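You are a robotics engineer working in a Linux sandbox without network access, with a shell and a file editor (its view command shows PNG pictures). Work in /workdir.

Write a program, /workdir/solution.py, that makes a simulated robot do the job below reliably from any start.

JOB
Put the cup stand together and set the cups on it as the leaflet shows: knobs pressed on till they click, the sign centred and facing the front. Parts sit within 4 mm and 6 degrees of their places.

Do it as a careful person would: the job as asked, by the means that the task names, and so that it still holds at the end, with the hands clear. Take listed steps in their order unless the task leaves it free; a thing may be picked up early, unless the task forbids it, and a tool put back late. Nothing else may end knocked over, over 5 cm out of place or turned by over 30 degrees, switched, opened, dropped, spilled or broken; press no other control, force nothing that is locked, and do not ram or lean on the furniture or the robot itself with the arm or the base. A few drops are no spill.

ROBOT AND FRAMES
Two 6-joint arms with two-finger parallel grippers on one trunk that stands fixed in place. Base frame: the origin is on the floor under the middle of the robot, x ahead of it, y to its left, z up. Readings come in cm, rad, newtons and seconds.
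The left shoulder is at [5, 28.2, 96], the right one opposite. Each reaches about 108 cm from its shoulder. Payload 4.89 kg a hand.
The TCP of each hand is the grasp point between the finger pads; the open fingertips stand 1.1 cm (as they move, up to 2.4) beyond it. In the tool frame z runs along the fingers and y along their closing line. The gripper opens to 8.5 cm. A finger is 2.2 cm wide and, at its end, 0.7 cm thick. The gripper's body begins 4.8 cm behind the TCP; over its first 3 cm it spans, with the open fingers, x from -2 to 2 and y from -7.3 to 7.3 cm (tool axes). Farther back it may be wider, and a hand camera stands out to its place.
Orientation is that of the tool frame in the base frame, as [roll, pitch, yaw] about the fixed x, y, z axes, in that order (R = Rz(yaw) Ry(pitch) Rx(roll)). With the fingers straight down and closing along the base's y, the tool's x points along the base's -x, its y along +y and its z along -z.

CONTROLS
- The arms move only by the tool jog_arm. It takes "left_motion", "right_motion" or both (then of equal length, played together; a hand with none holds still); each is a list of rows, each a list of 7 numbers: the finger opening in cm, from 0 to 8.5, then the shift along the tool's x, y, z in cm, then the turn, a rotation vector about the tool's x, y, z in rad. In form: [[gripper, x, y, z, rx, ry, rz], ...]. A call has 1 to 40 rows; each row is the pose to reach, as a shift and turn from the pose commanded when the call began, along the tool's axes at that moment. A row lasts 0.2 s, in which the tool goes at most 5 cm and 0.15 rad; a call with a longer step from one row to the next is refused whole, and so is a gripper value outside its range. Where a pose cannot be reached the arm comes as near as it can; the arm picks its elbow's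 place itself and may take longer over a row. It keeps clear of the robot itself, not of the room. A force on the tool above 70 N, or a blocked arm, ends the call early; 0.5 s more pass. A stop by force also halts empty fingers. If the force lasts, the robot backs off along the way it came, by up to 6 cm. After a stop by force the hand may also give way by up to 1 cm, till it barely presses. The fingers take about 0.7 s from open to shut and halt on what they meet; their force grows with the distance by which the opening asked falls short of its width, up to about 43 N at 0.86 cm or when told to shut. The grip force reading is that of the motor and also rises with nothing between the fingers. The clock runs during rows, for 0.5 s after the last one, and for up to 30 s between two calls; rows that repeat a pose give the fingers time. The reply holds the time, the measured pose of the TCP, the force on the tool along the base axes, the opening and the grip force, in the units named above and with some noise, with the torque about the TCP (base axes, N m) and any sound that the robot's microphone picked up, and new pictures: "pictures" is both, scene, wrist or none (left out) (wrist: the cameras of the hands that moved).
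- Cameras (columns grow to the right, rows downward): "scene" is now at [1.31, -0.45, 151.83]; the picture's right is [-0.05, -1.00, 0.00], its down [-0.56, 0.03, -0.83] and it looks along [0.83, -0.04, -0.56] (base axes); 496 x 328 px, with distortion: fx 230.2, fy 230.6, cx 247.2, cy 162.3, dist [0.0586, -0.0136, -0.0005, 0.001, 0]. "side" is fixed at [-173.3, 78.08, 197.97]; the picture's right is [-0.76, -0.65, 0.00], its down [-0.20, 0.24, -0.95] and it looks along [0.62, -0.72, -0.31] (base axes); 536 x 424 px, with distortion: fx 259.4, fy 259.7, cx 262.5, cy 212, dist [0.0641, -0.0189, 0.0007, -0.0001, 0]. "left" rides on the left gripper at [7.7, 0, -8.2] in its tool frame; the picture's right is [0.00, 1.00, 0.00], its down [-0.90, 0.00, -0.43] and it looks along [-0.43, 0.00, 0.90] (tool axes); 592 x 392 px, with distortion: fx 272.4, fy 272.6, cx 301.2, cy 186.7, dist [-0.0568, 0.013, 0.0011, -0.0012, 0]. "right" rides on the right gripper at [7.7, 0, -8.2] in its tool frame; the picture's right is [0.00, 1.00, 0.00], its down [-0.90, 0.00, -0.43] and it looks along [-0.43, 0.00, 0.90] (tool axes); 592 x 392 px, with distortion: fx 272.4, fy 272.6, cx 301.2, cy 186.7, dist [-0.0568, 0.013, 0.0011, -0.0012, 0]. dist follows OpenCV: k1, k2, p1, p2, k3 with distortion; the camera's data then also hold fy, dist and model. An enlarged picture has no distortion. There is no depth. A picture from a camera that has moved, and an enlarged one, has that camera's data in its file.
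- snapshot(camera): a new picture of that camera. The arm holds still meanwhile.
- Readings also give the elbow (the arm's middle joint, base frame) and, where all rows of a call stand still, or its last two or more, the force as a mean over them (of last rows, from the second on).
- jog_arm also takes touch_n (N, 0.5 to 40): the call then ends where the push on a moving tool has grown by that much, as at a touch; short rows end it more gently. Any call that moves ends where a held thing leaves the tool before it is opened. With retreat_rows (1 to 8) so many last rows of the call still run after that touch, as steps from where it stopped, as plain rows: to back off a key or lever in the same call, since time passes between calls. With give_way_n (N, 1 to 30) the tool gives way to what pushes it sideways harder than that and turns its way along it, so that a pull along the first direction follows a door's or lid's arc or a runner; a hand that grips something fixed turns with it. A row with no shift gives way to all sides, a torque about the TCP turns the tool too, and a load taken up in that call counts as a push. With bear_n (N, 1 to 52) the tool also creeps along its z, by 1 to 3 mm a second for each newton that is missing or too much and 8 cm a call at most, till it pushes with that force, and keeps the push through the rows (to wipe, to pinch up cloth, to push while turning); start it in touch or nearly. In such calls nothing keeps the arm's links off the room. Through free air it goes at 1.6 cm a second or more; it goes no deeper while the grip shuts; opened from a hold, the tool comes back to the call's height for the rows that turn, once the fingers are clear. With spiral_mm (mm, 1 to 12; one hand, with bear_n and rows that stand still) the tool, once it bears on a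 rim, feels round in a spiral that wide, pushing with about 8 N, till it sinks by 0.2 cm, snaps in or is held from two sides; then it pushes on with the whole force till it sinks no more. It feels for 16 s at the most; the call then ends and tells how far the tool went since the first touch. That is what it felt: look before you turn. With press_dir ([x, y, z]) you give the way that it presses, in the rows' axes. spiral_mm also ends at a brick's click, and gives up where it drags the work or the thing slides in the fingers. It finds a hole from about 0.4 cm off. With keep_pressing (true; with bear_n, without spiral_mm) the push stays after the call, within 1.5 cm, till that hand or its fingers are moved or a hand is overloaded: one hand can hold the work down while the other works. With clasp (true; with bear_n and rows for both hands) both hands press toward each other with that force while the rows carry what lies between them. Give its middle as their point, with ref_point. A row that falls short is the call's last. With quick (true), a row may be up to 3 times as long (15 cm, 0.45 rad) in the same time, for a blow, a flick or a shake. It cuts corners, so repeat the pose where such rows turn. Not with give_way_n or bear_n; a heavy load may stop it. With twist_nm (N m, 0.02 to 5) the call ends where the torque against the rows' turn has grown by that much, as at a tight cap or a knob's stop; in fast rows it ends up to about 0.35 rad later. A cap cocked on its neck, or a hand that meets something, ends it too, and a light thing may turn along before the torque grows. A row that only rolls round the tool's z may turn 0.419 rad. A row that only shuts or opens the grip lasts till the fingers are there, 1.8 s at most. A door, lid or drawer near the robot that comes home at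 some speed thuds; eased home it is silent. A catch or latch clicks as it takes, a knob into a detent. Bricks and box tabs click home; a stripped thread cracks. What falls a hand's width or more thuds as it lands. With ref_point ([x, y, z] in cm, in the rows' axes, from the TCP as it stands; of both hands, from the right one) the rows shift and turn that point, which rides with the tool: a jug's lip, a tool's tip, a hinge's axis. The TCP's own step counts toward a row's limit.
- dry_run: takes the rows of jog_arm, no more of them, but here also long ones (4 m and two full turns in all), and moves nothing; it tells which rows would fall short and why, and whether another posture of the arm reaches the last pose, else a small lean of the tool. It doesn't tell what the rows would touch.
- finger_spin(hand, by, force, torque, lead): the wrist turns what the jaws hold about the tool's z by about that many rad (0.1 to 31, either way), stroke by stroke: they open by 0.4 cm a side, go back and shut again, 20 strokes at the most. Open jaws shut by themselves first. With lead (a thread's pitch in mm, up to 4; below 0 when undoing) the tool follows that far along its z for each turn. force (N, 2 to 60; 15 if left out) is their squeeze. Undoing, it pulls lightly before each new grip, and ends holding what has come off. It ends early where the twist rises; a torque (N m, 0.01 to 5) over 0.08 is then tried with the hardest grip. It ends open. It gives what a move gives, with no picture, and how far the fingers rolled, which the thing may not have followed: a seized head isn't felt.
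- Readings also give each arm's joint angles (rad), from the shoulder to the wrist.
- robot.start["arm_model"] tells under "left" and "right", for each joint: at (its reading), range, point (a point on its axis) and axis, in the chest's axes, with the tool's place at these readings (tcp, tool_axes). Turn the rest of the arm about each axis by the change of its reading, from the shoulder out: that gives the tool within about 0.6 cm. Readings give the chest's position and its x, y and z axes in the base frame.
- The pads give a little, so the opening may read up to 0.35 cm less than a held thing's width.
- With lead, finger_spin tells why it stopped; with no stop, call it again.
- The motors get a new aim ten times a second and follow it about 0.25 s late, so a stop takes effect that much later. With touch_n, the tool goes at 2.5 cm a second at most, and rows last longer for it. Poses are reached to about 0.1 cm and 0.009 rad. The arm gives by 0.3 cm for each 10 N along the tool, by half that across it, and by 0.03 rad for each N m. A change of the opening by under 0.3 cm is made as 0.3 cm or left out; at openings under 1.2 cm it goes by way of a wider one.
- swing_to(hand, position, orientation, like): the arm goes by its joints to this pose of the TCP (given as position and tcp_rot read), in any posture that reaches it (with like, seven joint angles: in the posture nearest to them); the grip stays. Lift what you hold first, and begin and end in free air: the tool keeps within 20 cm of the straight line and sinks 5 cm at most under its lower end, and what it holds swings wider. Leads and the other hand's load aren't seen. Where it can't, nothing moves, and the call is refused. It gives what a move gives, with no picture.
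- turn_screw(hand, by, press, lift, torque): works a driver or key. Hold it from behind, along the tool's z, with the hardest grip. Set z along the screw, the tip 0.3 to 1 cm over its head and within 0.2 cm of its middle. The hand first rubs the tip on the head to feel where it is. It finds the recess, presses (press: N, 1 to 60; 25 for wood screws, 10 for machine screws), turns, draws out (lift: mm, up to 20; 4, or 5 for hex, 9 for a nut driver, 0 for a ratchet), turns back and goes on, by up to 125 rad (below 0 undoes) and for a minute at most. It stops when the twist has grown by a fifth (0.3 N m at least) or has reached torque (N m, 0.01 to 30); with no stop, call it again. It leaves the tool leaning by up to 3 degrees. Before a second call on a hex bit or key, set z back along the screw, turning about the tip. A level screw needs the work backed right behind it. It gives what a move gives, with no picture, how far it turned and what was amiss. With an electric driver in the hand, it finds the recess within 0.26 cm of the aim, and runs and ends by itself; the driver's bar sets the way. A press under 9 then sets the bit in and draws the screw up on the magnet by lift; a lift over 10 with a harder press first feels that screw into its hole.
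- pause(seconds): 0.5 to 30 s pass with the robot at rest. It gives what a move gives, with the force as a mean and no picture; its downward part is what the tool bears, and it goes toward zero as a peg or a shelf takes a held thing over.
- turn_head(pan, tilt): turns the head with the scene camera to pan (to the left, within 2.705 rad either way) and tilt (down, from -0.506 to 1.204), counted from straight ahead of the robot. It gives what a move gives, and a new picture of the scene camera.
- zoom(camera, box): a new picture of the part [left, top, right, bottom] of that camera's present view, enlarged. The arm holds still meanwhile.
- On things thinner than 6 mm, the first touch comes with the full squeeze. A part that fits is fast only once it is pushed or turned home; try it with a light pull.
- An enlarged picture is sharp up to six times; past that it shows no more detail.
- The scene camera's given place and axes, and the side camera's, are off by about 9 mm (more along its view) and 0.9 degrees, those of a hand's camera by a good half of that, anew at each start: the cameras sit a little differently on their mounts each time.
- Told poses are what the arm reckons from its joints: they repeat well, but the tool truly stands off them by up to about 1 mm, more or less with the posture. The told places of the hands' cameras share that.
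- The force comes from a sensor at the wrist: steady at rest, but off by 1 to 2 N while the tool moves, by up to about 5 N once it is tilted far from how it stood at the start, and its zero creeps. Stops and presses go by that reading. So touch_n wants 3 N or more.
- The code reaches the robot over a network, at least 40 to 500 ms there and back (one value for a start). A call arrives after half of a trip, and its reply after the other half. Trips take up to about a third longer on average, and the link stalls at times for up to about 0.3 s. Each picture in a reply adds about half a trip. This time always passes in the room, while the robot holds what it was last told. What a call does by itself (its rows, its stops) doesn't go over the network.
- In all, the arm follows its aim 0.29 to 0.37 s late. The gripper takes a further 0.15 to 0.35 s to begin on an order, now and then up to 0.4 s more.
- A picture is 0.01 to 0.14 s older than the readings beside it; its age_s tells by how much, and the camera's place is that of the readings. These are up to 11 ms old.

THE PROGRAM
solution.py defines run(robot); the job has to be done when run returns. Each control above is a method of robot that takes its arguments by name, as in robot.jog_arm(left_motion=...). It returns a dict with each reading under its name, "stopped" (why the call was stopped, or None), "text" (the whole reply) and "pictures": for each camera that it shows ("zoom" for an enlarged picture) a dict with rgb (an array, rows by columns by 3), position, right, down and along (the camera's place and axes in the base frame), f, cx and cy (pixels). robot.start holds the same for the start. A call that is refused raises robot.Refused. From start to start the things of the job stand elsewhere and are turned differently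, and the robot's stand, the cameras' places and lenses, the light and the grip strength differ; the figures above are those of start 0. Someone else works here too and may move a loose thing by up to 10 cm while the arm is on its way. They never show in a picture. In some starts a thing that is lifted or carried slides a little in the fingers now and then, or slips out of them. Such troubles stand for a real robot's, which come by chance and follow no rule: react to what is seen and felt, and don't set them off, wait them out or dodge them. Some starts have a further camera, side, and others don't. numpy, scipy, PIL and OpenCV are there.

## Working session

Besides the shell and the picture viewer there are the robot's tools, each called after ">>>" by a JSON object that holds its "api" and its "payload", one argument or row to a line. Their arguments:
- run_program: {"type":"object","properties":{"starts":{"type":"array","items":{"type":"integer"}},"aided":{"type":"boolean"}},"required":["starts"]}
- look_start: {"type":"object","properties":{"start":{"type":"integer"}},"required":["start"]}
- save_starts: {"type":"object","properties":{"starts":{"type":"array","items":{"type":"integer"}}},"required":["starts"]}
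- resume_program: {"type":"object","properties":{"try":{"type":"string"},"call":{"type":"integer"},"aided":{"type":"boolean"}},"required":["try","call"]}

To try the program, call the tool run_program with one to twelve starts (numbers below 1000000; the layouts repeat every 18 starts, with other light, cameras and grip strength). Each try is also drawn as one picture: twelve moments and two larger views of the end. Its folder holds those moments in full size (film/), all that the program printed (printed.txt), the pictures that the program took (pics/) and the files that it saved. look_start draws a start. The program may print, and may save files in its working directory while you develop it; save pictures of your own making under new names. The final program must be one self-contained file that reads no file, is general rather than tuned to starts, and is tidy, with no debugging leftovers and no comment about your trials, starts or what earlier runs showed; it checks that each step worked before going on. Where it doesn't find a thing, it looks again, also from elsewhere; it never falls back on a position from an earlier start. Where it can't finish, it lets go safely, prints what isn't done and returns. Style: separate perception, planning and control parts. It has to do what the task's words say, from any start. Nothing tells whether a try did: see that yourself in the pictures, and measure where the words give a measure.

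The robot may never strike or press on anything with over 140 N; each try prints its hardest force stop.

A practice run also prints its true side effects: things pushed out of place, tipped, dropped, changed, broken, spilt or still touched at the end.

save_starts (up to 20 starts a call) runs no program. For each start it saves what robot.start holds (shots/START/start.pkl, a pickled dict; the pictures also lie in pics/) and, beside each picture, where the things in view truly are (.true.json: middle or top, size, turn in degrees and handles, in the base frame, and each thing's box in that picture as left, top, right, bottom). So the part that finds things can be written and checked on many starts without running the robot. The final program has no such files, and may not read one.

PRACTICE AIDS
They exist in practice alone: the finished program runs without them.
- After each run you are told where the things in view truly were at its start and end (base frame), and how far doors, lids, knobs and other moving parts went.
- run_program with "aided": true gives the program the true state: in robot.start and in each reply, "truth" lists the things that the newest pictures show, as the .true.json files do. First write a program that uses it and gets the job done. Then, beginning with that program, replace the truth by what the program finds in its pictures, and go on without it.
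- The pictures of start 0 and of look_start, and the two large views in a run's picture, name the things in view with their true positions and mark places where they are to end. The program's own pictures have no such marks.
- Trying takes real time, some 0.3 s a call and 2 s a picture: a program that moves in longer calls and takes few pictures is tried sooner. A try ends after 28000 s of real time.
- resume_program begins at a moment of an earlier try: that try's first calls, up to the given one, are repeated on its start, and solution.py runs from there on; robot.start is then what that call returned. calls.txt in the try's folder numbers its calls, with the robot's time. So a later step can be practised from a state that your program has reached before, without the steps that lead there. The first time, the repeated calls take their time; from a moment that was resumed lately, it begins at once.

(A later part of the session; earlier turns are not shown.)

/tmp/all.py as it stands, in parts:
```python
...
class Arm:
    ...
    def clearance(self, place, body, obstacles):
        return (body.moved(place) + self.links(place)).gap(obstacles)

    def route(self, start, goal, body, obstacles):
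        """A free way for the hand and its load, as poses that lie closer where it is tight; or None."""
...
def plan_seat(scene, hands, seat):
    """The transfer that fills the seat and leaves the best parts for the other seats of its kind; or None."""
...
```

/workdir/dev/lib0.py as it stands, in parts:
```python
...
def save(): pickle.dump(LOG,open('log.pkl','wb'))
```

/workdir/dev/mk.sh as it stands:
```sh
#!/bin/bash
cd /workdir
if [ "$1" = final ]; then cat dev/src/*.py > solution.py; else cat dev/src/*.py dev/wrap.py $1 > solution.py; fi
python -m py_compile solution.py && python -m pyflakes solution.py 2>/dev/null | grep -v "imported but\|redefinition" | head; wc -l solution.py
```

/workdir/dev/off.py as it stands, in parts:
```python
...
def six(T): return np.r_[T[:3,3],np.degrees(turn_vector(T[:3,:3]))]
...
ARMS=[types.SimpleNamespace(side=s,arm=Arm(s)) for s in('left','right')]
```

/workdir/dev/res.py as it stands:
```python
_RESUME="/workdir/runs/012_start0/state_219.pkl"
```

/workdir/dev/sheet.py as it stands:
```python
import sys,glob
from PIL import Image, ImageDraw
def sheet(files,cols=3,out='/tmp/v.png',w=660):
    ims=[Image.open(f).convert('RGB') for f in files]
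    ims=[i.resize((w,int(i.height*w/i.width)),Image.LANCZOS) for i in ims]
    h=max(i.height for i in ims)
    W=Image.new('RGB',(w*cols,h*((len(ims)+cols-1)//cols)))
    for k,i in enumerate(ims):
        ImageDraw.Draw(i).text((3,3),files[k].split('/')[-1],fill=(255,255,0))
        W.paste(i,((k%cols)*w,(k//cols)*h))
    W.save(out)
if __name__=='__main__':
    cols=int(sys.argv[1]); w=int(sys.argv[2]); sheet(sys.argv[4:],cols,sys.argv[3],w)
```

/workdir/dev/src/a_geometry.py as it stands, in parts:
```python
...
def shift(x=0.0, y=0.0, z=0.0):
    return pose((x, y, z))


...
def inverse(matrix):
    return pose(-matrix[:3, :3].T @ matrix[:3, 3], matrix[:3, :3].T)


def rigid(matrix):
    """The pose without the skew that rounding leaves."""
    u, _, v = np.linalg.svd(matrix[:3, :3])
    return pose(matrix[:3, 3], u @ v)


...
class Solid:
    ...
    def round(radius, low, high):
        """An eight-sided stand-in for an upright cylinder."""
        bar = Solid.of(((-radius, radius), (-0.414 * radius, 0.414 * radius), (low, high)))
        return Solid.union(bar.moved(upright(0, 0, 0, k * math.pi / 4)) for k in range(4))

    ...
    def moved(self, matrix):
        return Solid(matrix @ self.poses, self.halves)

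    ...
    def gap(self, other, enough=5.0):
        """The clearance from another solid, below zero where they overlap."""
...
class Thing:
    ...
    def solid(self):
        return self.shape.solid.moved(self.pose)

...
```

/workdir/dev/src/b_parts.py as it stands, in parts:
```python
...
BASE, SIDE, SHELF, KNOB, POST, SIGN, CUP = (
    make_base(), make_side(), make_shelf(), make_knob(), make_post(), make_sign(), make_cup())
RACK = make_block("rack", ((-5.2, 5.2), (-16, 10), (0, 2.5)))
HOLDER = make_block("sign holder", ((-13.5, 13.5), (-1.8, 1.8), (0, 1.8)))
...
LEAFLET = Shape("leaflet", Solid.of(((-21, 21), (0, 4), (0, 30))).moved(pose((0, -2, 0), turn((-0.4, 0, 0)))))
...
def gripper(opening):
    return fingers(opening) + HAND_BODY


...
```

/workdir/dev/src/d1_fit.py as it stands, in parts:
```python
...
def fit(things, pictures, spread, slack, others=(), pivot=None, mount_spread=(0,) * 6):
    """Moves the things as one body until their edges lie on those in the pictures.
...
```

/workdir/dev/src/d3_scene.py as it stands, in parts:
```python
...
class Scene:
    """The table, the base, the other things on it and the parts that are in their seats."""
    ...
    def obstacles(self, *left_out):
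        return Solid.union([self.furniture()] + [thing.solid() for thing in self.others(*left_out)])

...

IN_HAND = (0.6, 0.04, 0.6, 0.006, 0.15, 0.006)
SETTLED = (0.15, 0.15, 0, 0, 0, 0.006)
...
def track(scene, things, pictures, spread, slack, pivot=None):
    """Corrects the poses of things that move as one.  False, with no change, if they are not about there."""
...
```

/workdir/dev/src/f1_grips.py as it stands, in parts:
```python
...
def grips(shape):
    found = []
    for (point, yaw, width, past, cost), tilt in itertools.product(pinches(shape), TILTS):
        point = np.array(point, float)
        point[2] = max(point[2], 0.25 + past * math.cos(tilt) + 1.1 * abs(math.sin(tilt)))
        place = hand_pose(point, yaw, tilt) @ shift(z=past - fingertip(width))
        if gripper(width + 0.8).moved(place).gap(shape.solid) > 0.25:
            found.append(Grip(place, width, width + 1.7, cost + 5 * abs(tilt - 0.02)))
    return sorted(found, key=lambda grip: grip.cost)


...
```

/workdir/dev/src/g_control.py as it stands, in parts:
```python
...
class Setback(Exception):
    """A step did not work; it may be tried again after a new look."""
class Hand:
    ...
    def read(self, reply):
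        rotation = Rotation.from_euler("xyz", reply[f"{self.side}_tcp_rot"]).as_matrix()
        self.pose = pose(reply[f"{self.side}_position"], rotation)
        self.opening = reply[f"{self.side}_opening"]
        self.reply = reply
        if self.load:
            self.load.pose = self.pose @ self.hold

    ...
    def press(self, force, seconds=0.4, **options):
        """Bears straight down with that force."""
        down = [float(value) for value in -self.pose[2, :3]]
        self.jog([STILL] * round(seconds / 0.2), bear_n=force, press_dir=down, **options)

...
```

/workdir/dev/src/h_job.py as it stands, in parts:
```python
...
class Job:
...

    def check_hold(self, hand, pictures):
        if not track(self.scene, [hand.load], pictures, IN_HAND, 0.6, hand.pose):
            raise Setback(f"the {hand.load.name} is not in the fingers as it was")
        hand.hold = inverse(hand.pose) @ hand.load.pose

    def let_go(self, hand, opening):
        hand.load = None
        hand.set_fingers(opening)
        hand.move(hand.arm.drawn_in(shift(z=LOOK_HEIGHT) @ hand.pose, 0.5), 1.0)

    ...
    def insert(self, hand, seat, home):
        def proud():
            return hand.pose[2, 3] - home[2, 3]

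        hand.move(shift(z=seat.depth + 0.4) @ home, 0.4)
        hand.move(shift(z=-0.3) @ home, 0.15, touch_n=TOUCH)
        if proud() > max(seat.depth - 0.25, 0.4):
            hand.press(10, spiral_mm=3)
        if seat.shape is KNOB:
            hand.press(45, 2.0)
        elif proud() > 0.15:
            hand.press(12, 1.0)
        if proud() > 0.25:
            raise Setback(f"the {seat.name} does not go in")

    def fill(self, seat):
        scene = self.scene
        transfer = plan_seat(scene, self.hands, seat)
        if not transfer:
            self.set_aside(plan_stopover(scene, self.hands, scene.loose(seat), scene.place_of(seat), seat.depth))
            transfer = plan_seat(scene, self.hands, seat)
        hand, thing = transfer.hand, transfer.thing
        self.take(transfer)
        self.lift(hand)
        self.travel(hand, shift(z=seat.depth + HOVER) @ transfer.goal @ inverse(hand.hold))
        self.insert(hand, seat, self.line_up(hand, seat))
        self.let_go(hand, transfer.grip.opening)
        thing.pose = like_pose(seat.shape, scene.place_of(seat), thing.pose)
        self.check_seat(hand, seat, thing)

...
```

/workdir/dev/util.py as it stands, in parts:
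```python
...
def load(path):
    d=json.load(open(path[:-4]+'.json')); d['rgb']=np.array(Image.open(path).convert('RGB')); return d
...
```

View /tmp/s.png

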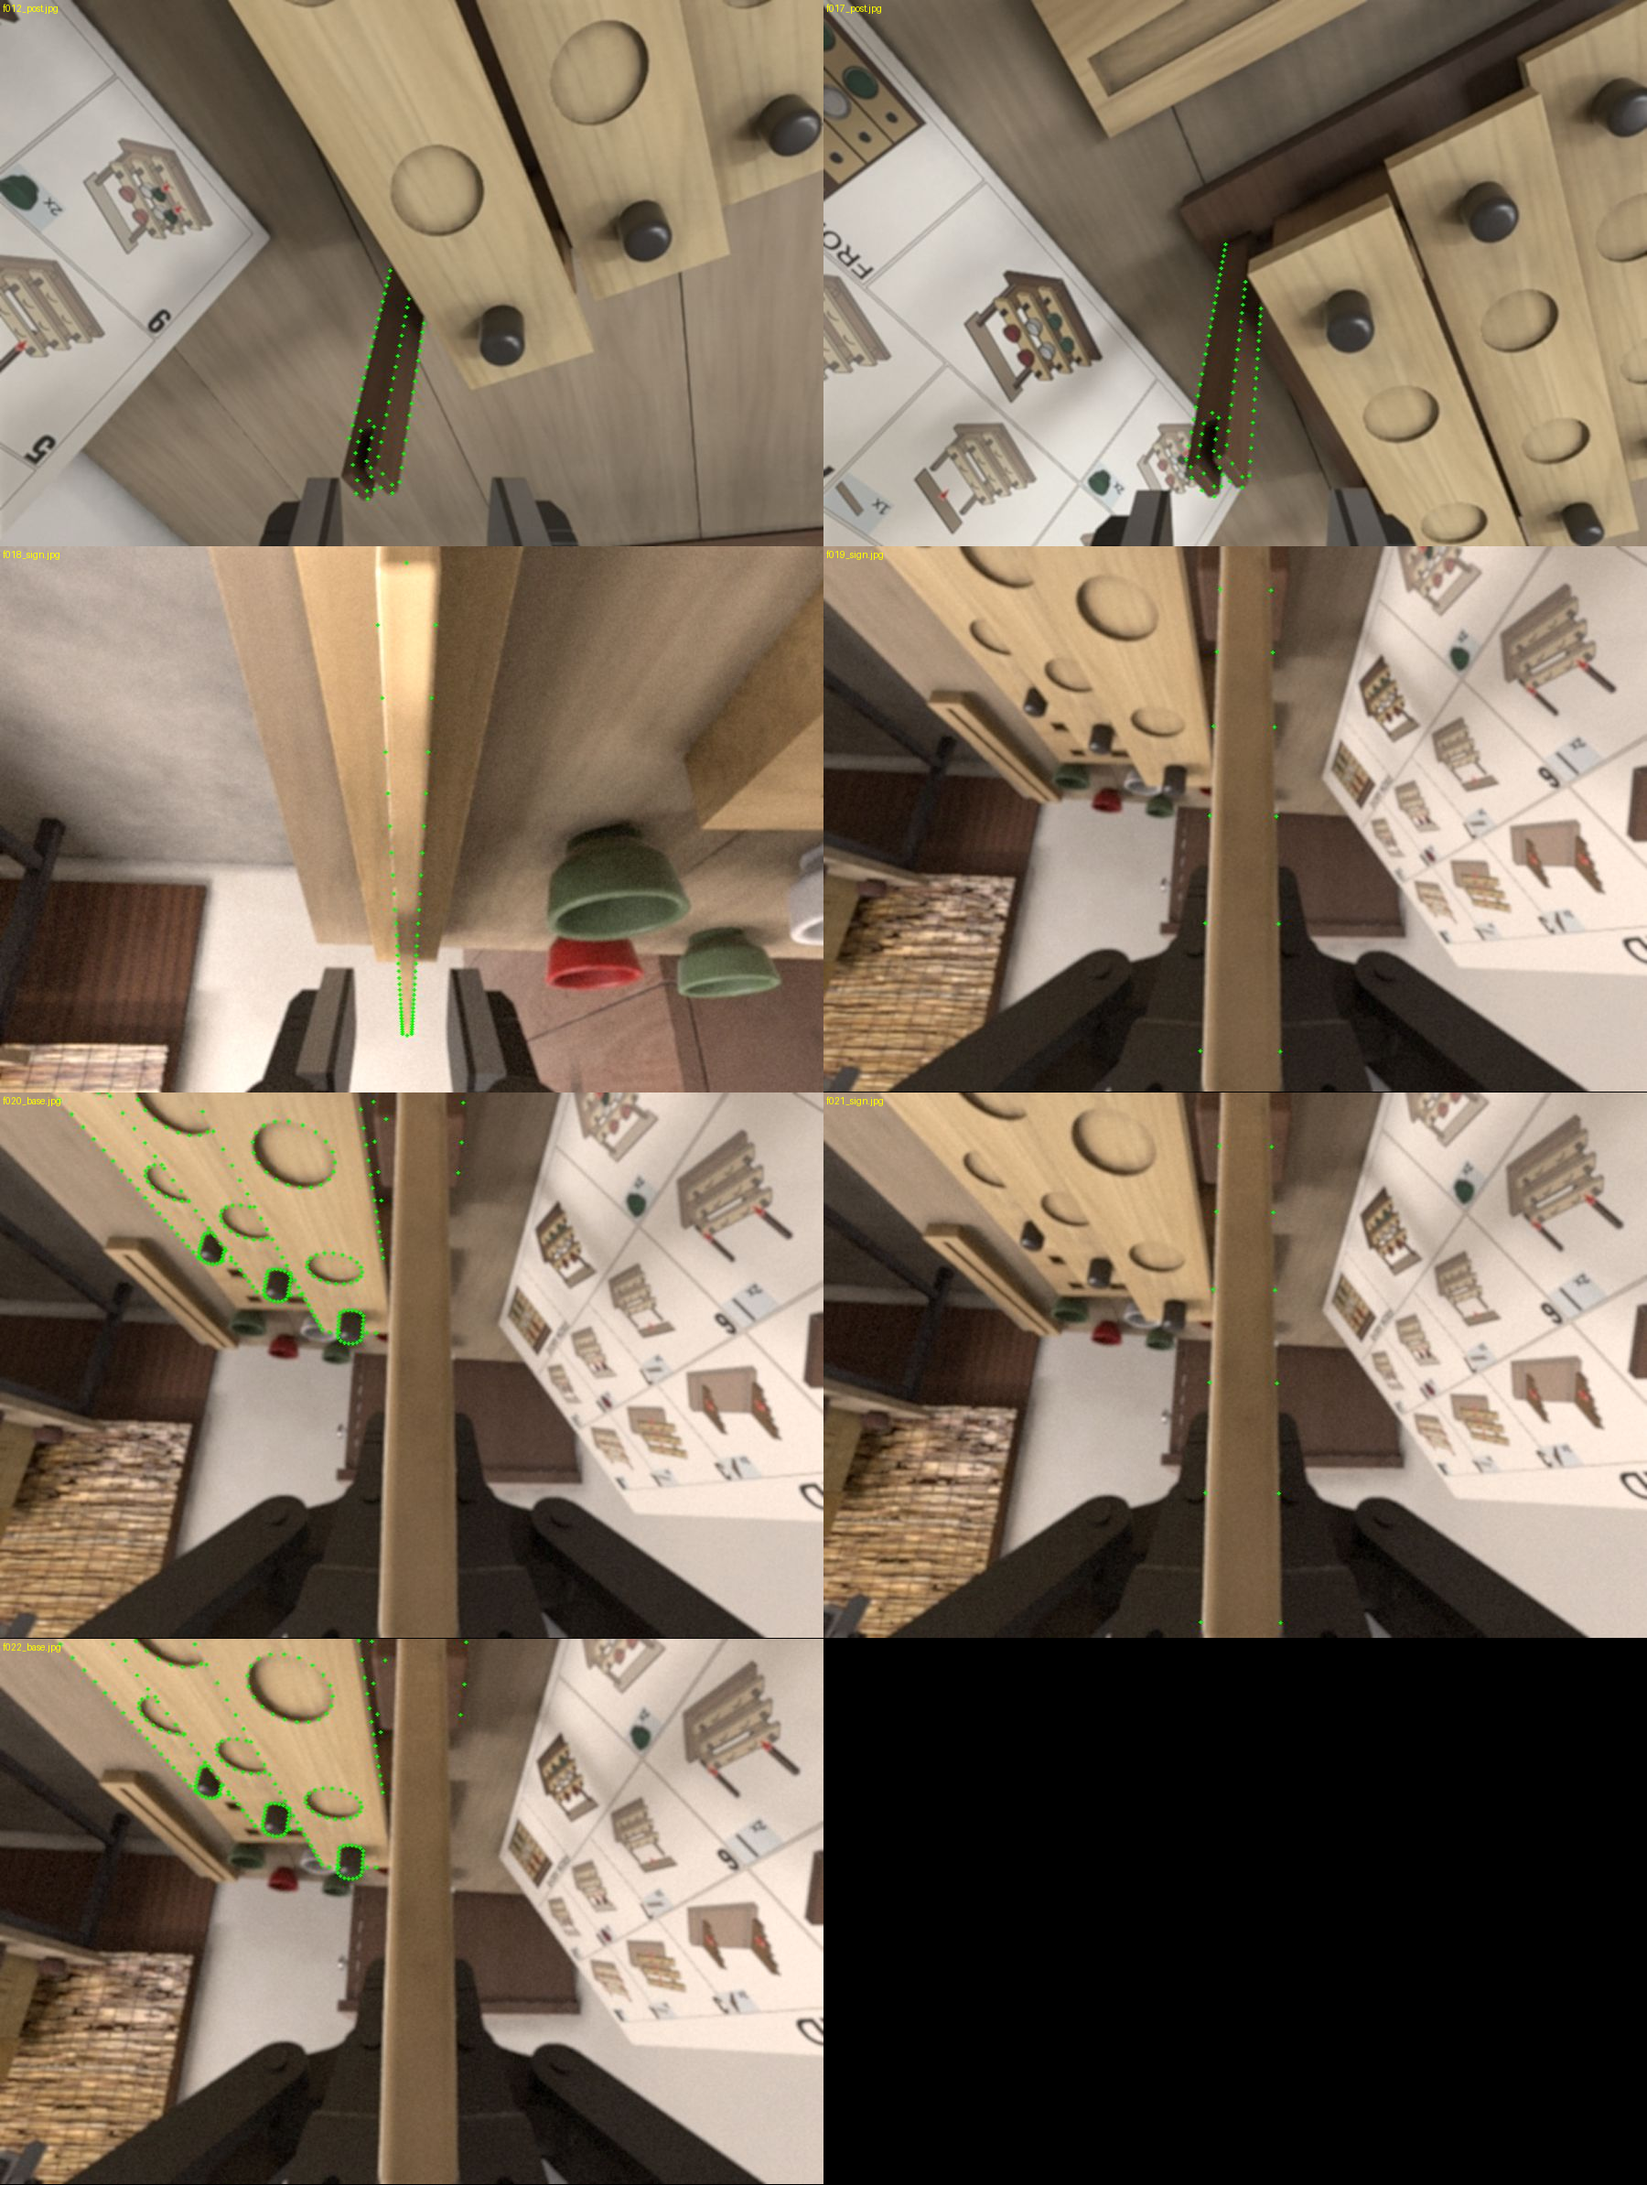

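```bash
cd /workdir && cat > dev/sub.py <<'EOF'
def sub(p,*pairs):
    p='/workdir/dev/'+p; s=open(p).read()
    for a,b in pairs:
        assert s.count(a)>=1,(p,a)
        s=s.replace(a,b)
    open(p,'w').write(s)
def between(p,a,b,new):
    p='/workdir/dev/'+p; s=open(p).read(); i=s.index(a); j=s.index(b,i) if b else len(s)
    open(p,'w').write(s[:i]+new+s[j:])
EOF
python - <<'EOF'
exec(open('/workdir/dev/sub.py').read())
sub('src/f1_grips.py',('cost + 5 * abs(tilt - 0.02)','cost + 4 * abs(tilt - 0.02) + 6 * tilt ** 2'))
sub('src/d3_scene.py',('IN_HAND = (0.6, 0.04, 0.6, 0.006, 0.15, 0.006)','HELD = (0.05, 0.04, 0.05, 0.004, 0.005, 0.004)\nSLIPPED = (0.6, 0.04, 0.6, 0.006, 0.15, 0.006)'))
between('src/h_job.py','    def check_hold','    def let_go','''    def check_hold(self, hand, pictures):
        others = self.scene.others(hand.load)
        held, slipped = (fit([hand.load], pictures, spread, 0.6, others, hand.pose) for spread in (HELD, SLIPPED))
        if not track(self.scene, [hand.load], pictures, HELD if held.support > slipped.support - 0.08 else SLIPPED, 0.6, hand.pose):
            raise Setback(f"the {hand.load.name} is not in the fingers as it was")
        hand.hold = inverse(hand.pose) @ hand.load.pose

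''')
between('src/h_job.py','        if seat.shape is KNOB:\n            hand.press','    def fill','''        if seat.shape is KNOB:
            for force in (20, 35, 52):
                hand.press(force, 1.4)
                if hand.reply.get("heard"):
                    break
        elif proud() > 0.15:
            hand.press(12, 1.0)
        if proud() > max(seat.depth / 2, 0.3):
            raise Setback(f"the {seat.name} does not go in")

''')
EOF
ls runs/013_start0/state*; echo '_RESUME="/workdir/runs/013_start0/state_272.pkl"' > dev/res.py; dev/mk.sh dev/res.py; tail -3 runs/013_start0/calls.txt
```

```text
runs/013_start0/state_237.pkl
runs/013_start0/state_255.pkl
runs/013_start0/state_272.pkl
1735 solution.py
285 564.3 s jog_arm
286 569.0 s jog_arm
287 570.8 s jog_arm
```

>>> {"api": "resume_program", "payload": {
  "try": "013_start0",
  "call": 272
}}

```text
start 0: the program ran to its end; ended at 577 s after 19 calls; force stops 0; side effects: none; picture: runs/014_start0/film.png
truly, at the start (base frame, cm): cup stand base middle [84.8, -2.9, 74.0], turned -96.0 degrees; stepped side middle [87.8, -22.4, 80.6], turned -86.0 degrees; sign post middle [74.8, -23.3, 83.0], turned -86.0 degrees; stepped side middle [88.2, -28.0, 80.6], turned -86.0 degrees; sign post middle [75.3, -28.9, 83.0], turned -86.0 degrees; stand shelf middle [77.2, 17.2, 73.6], turned -1.0 degrees; green sipping cup middle [72.4, -36.8, 74.6], turned -6.0 degrees; green sipping cup middle [84.0, -46.9, 74.6], turned -179.0 degrees; stand shelf middle [81.9, 27.3, 73.6], turned -4.0 degrees; white sipping cup middle [82.4, -36.5, 74.6], turned -169.0 degrees; white sipping cup middle [100.6, -43.1, 74.6], turned -2.0 degrees; stand shelf middle [75.7, 37.9,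 73.6], turned -10.0 degrees; red sipping cup middle [92.7, -36.1, 74.6], turned -179.0 degrees; red sipping cup middle [75.5, -45.8, 74.6], turned 163.0 degrees; cup sign middle [64.4, -35.0, 76.3], turned -85.0 degrees; black knob middle [63.3, 6.9, 74.0], turned -104.0 degrees
truly, at the end (base frame, cm): cup stand base middle [82.7, -2.9, 74.0], turned -83.0 degrees; stepped side middle [79.9, 6.9, 80.3], turned -83.0 degrees; sign post middle [100.8, -10.4, 79.9], turned -82.0 degrees; stepped side middle [82.5, -12.9, 80.3], turned -83.0 degrees; sign post middle [91.0, 8.7, 82.9], turned -83.0 degrees; stand shelf middle [87.1, -2.3, 84.8], turned -82.0 degrees; green sipping cup middle [72.4, -36.8, 74.6], turned -6.0 degrees; green sipping cup middle [84.0, -46.9, 74.6], turned -179.0 degrees; stand shelf middle [81.2, -3.0, 81.3], turned -82.0 degrees; white sipping cup middle [82.4, -36.5, 74.6], turned -169.0 degrees; white sipping cup middle [100.6, -43.1, 74.6], turned -2.0 degrees; stand shelf middle [75.3, -3.8, 77.8], turned -83.0 degrees; red sipping cup middle [92.7, -36.1, 74.6], turned -179.0 degrees; red sipping cup middle [75.5, -45.8, 74.6], turned 163.0 degrees; cup sign middle [92.2, -1.9, 85.2], turned -83.0 degrees; black knob middle [88.5, -12.1, 86.4], turned -127.0 degrees
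Not done: the sign is not in its seat
calls 291 real 66 setbacks ['#291 the sign is not in its seat']
```

```bash
cd /workdir/runs/014_start0 && cut -c1-170 dev.log; ls film; python ../../dev/sheet.py 3 600 /tmp/s.png $(ls f0*)
```

```text
FILL sign [ 0.   9.7 16.9]
TAKE sign left cost 7.5 grip [-6.26  0.    4.13] tilt 0.45
 #273 t537 r n15 g3.3  -> [ 49.87 -41.96 113.9 ] op 3.28 F [0.7, -0.8, 0.2]  
 #274 t542 l n22 g2.2  -> [ 63.8  -28.67  82.24] op 2.24 F [-0.2, -1.0, -0.5]  
  f001_sign #275 sup 0.96 n 73 d [-0.07  0.13  0.    0.    0.    0.58] OK
 #276 t543 l n2 g2.2  -> [ 63.95 -28.64  80.69] op 2.24 F [0.1, -1.2, -0.2]  
 #277 t545 l n6 g2.2 {'touch_n': 5.0} -> [ 63.95 -28.54  77.73] op 2.24 F [0.0, -1.4, 0.0]  
 #278 t547 l n1 g0.0  -> [ 63.95 -28.53  77.73] op 0.48 F [0.1, -1.7, -0.1]  
LIFT
 #279 t549 l n6 g0.0  -> [ 63.95 -28.5   80.5 ] op 0.48 F [-0.2, -1.3, -1.1]  
 #280 t554 l n19 g0.0  -> [91.29  4.7  97.98] op 0.48 F [0.1, -1.4, -0.7]  
LINE_UP sign [ 0.   9.7 16.9]
  f002_sign #281 sup 0.98 n 23 d [ 0.    0.07  0.01  0.09 -0.02  0.2 ] OK
  f003_base #281 sup 0.83 n 262 d [ 0.01  0.08  0.    0.    0.   -0.  ] OK
 #282 t555 l n1 g0.0  -> [91.41  4.68 97.82] op 0.48 F [0.0, -1.8, -0.1]  
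INSERT sign [ 0.   9.7 16.9] [91.4   4.69 94.02]
 #283 t556 l n3 g0.0  -> [91.38  4.67 96.92] op 0.48 F [0.1, -1.4, -0.1]  
 #284 t562 l n22 g0.0 {'touch_n': 5.0} -> [91.36  4.7  94.3 ] op 0.48 F [-0.1, -1.3, 0.6] stopped in row 22 (left hand): TOUCH 
 #285 t563 l n5 g0.0 {'bear_n': 12} -> [91.37  4.64 94.21] op 0.48 F [0.0, -1.6, 10.4]  
LET_GO
 #286 t566 l n1 g2.2  -> [91.36  4.65 94.21] op 2.21 F [0.2, -1.3, -0.1]  
 #287 t567 l n5 g2.2  -> [91.42  4.64 98.09] op 2.21 F [-0.3, -1.4, -0.3]  
CHECK_SEAT sign [ 0.   9.7 16.9]
 #288 t573 l n24 g2.2  -> [ 86.15   0.18 109.23] op 2.21 F [0.6, 0.4, 1.4]  
 #290 t576 l n12 g2.2  -> [ 87.19   3.87 110.85] op 2.21 F [0.4, -0.8, 0.9]  
  f004_base #291 sup 0.72 n 711 d [ 0.   -0.04  0.    0.    0.    0.12] OK
  f005_sign #291 sup 0.29 n 152 d [ 0.29  0.01 -0.04 -0.14 -0.02  1.06] BAD
SETBACK the sign is not in its seat
00_431s.png
01_454s.png
02_454s.png
03_483s.png
04_483s.png
05_510s.png
06_510s.png
07_542s.png
08_542s.png
09_573s.png
10_573s.png
11_577s.png
```

View /tmp/s.png

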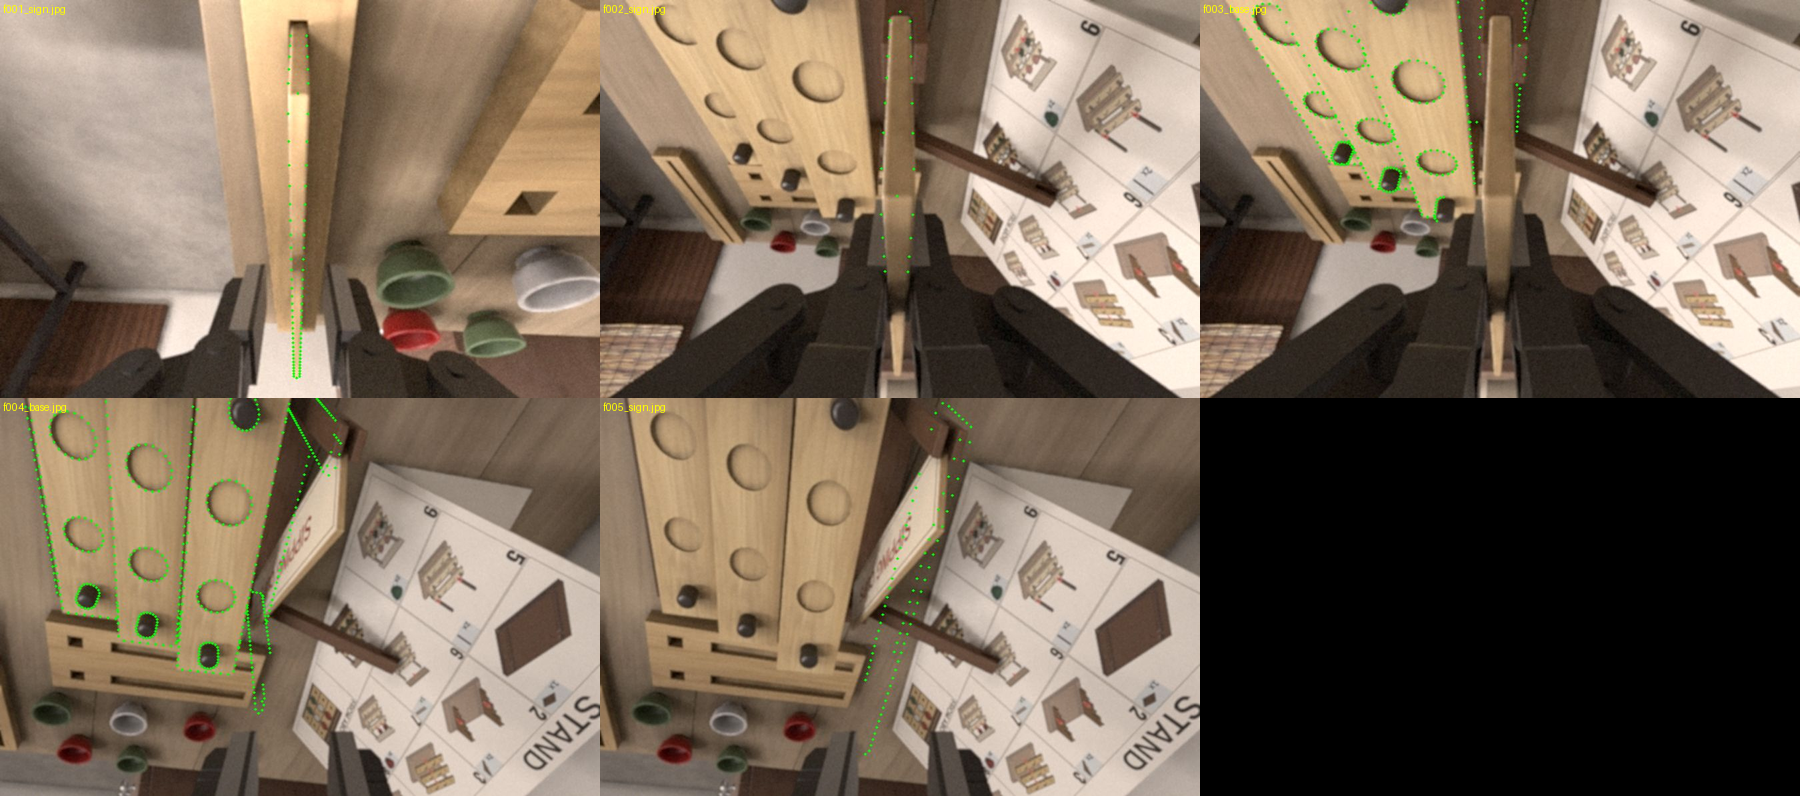

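```bash
cd /workdir && python - <<'EOF'
exec(open('/workdir/dev/off.py').read())
D=pickle.load(open('runs/013_start0/state_272.pkl','rb'))
sc=Scene(D["height"]); sc.table=D["table"]; sc.centre=D["centre"]
names={s.name:s for s in (BASE,SIDE,SHELF,KNOB,POST,SIGN,CUP,RACK,HOLDER)}
sc.leaflet=Thing(LEAFLET,D["leaflet"]); sc.things=[Thing(names[n],rigid(P),c) for n,P,c in D["things"]]; sc.base=sc.things[D["base"]]
for s,k in zip(sc.seats,D["parts"]): s.part=None if k is None else sc.things[k]
seat=[s for s in sc.seats if s.shape is SIGN][0]
t=plan_seat(sc,ARMS,seat); a=t.hand.arm
body=gripper(.5)+SIGN.solid.moved(inverse(t.grip.pose))
r=a.route(shift(z=2.8)@t.start@t.grip.pose,shift(z=3.8)@t.goal@t.grip.pose,body,sc.obstacles(t.thing))
posts=[x for x in sc.things if x.shape is POST]
for P in r: print(six(P@inverse(t.grip.pose)), round(a.clearance(P,body,sc.obstacles(t.thing)),2), [round(body.moved(P).gap(p.solid()),2) for p in posts])
EOF
python dev/sheet.py 2 700 /tmp/s.png runs/014_start0/film/0[68]* 
```

```text
[ 64.35 -34.9   77.35  -0.    -0.   -85.73] 2.57 [5.0, 5.0]
[ 64.35 -34.9   79.28  -0.    -0.   -85.73] 4.5 [5.0, 5.0]
[ 64.35 -34.9   83.15  -0.    -0.   -85.73] 5.0 [5.0, 5.0]
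[ 64.35 -34.9   87.02  -0.    -0.   -85.73] 5.0 [5.0, 5.0]
[ 64.35 -34.9   90.88  -0.    -0.   -85.73] 5.0 [5.0, 5.0]
[ 64.35 -34.9   94.75  -0.    -0.   -85.73] 5.0 [5.0, 5.0]
[ 64.35 -34.9   96.68  -0.    -0.   -85.73] 5.0 [5.0, 5.0]
[ 66.82 -31.83  96.68  -0.02   0.02 -85.4 ] 5.0 [5.0, 5.0]
[ 69.28 -28.77  96.68  -0.04   0.05 -85.04] 5.0 [5.0, 5.0]
[ 71.75 -25.7   96.68  -0.08   0.08 -84.67] 5.0 [5.0, 5.0]
[ 74.22 -22.63  96.68  -0.11   0.11 -84.29] 5.0 [5.0, 5.0]
[ 76.68 -19.57  96.68  -0.14   0.14 -83.93] 5.0 [5.0, 5.0]
[ 79.15 -16.5   96.68  -0.16   0.16 -83.59] 5.0 [5.0, 5.0]
[ 81.61 -13.43  96.68  -0.17   0.16 -83.28] 5.0 [5.0, 5.0]
[ 84.07 -10.37  96.68  -0.16   0.15 -83.02] 5.0 [5.0, 5.0]
[ 86.52  -7.3   96.68  -0.13   0.13 -82.81] 5.0 [5.0, 5.0]
[ 88.97  -4.23  96.68  -0.08   0.07 -82.66] 4.29 [4.78, 4.29]
[ 91.42  -1.17  96.68  -0.    -0.   -82.58] 4.28 [4.28, 4.29]
[ 92.2   -1.51  93.68  -0.    -0.   -82.58] 1.28 [1.28, 1.29]
```

View /tmp/s.png

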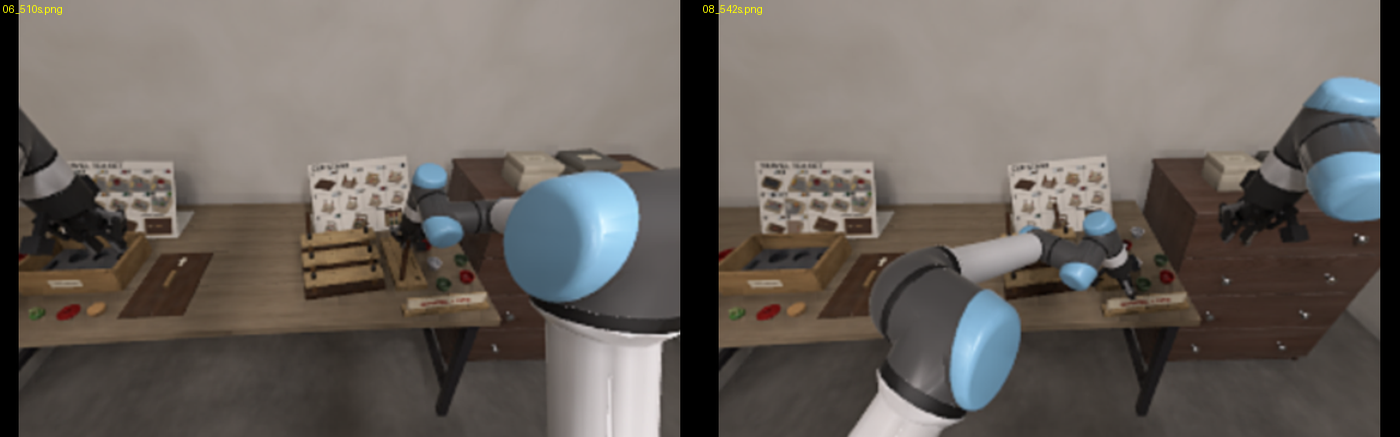

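```bash
cd /workdir && ls runs/014_start0/pics | tail -24 | tr '\n' ' '; python - <<'EOF'
from PIL import Image
import glob
a=Image.open('/workdir/runs/014_start0/film/08_542s.png'); print(a.size)
w,h=a.size
a.crop((int(w*.38),int(h*.3),int(w*.72),int(h*.72))).resize((900,760),Image.BICUBIC).save('/tmp/a.png')
EOF
diff <(cut -d' ' -f1-4 runs/013_start0/calls.txt | sed -n '215,274p') <(cut -d' ' -f1-4 runs/014_start0/calls.txt| sed -n '215,274p') | head -20
```

```text
314_zoom.json 314_zoom.png 318_zoom.json 318_zoom.png 324_zoom.json 324_zoom.png 333_zoom.json 333_zoom.png 335_zoom.json 335_zoom.png (640, 400)
34,60c34,60
< 248 490.4 s jog_arm
< 249 492.2 s jog_arm
< 250 494.4 s jog_arm
< 251 496.2 s jog_arm
< 252 498.9 s jog_arm
< 253 499.0 s zoom
< 254 502.2 s jog_arm
< 255 502.3 s zoom
< 256 507.7 s jog_arm
< 257 507.8 s zoom
< 258 509.1 s jog_arm
< 259 511.3 s jog_arm
< 260 512.9 s jog_arm
< 261 515.0 s jog_arm
< 262 520.9 s jog_arm
< 263 521.0 s snapshot
< 264 522.5 s jog_arm
< 265 523.9 s jog_arm
< 266 528.0 s jog_arm
```

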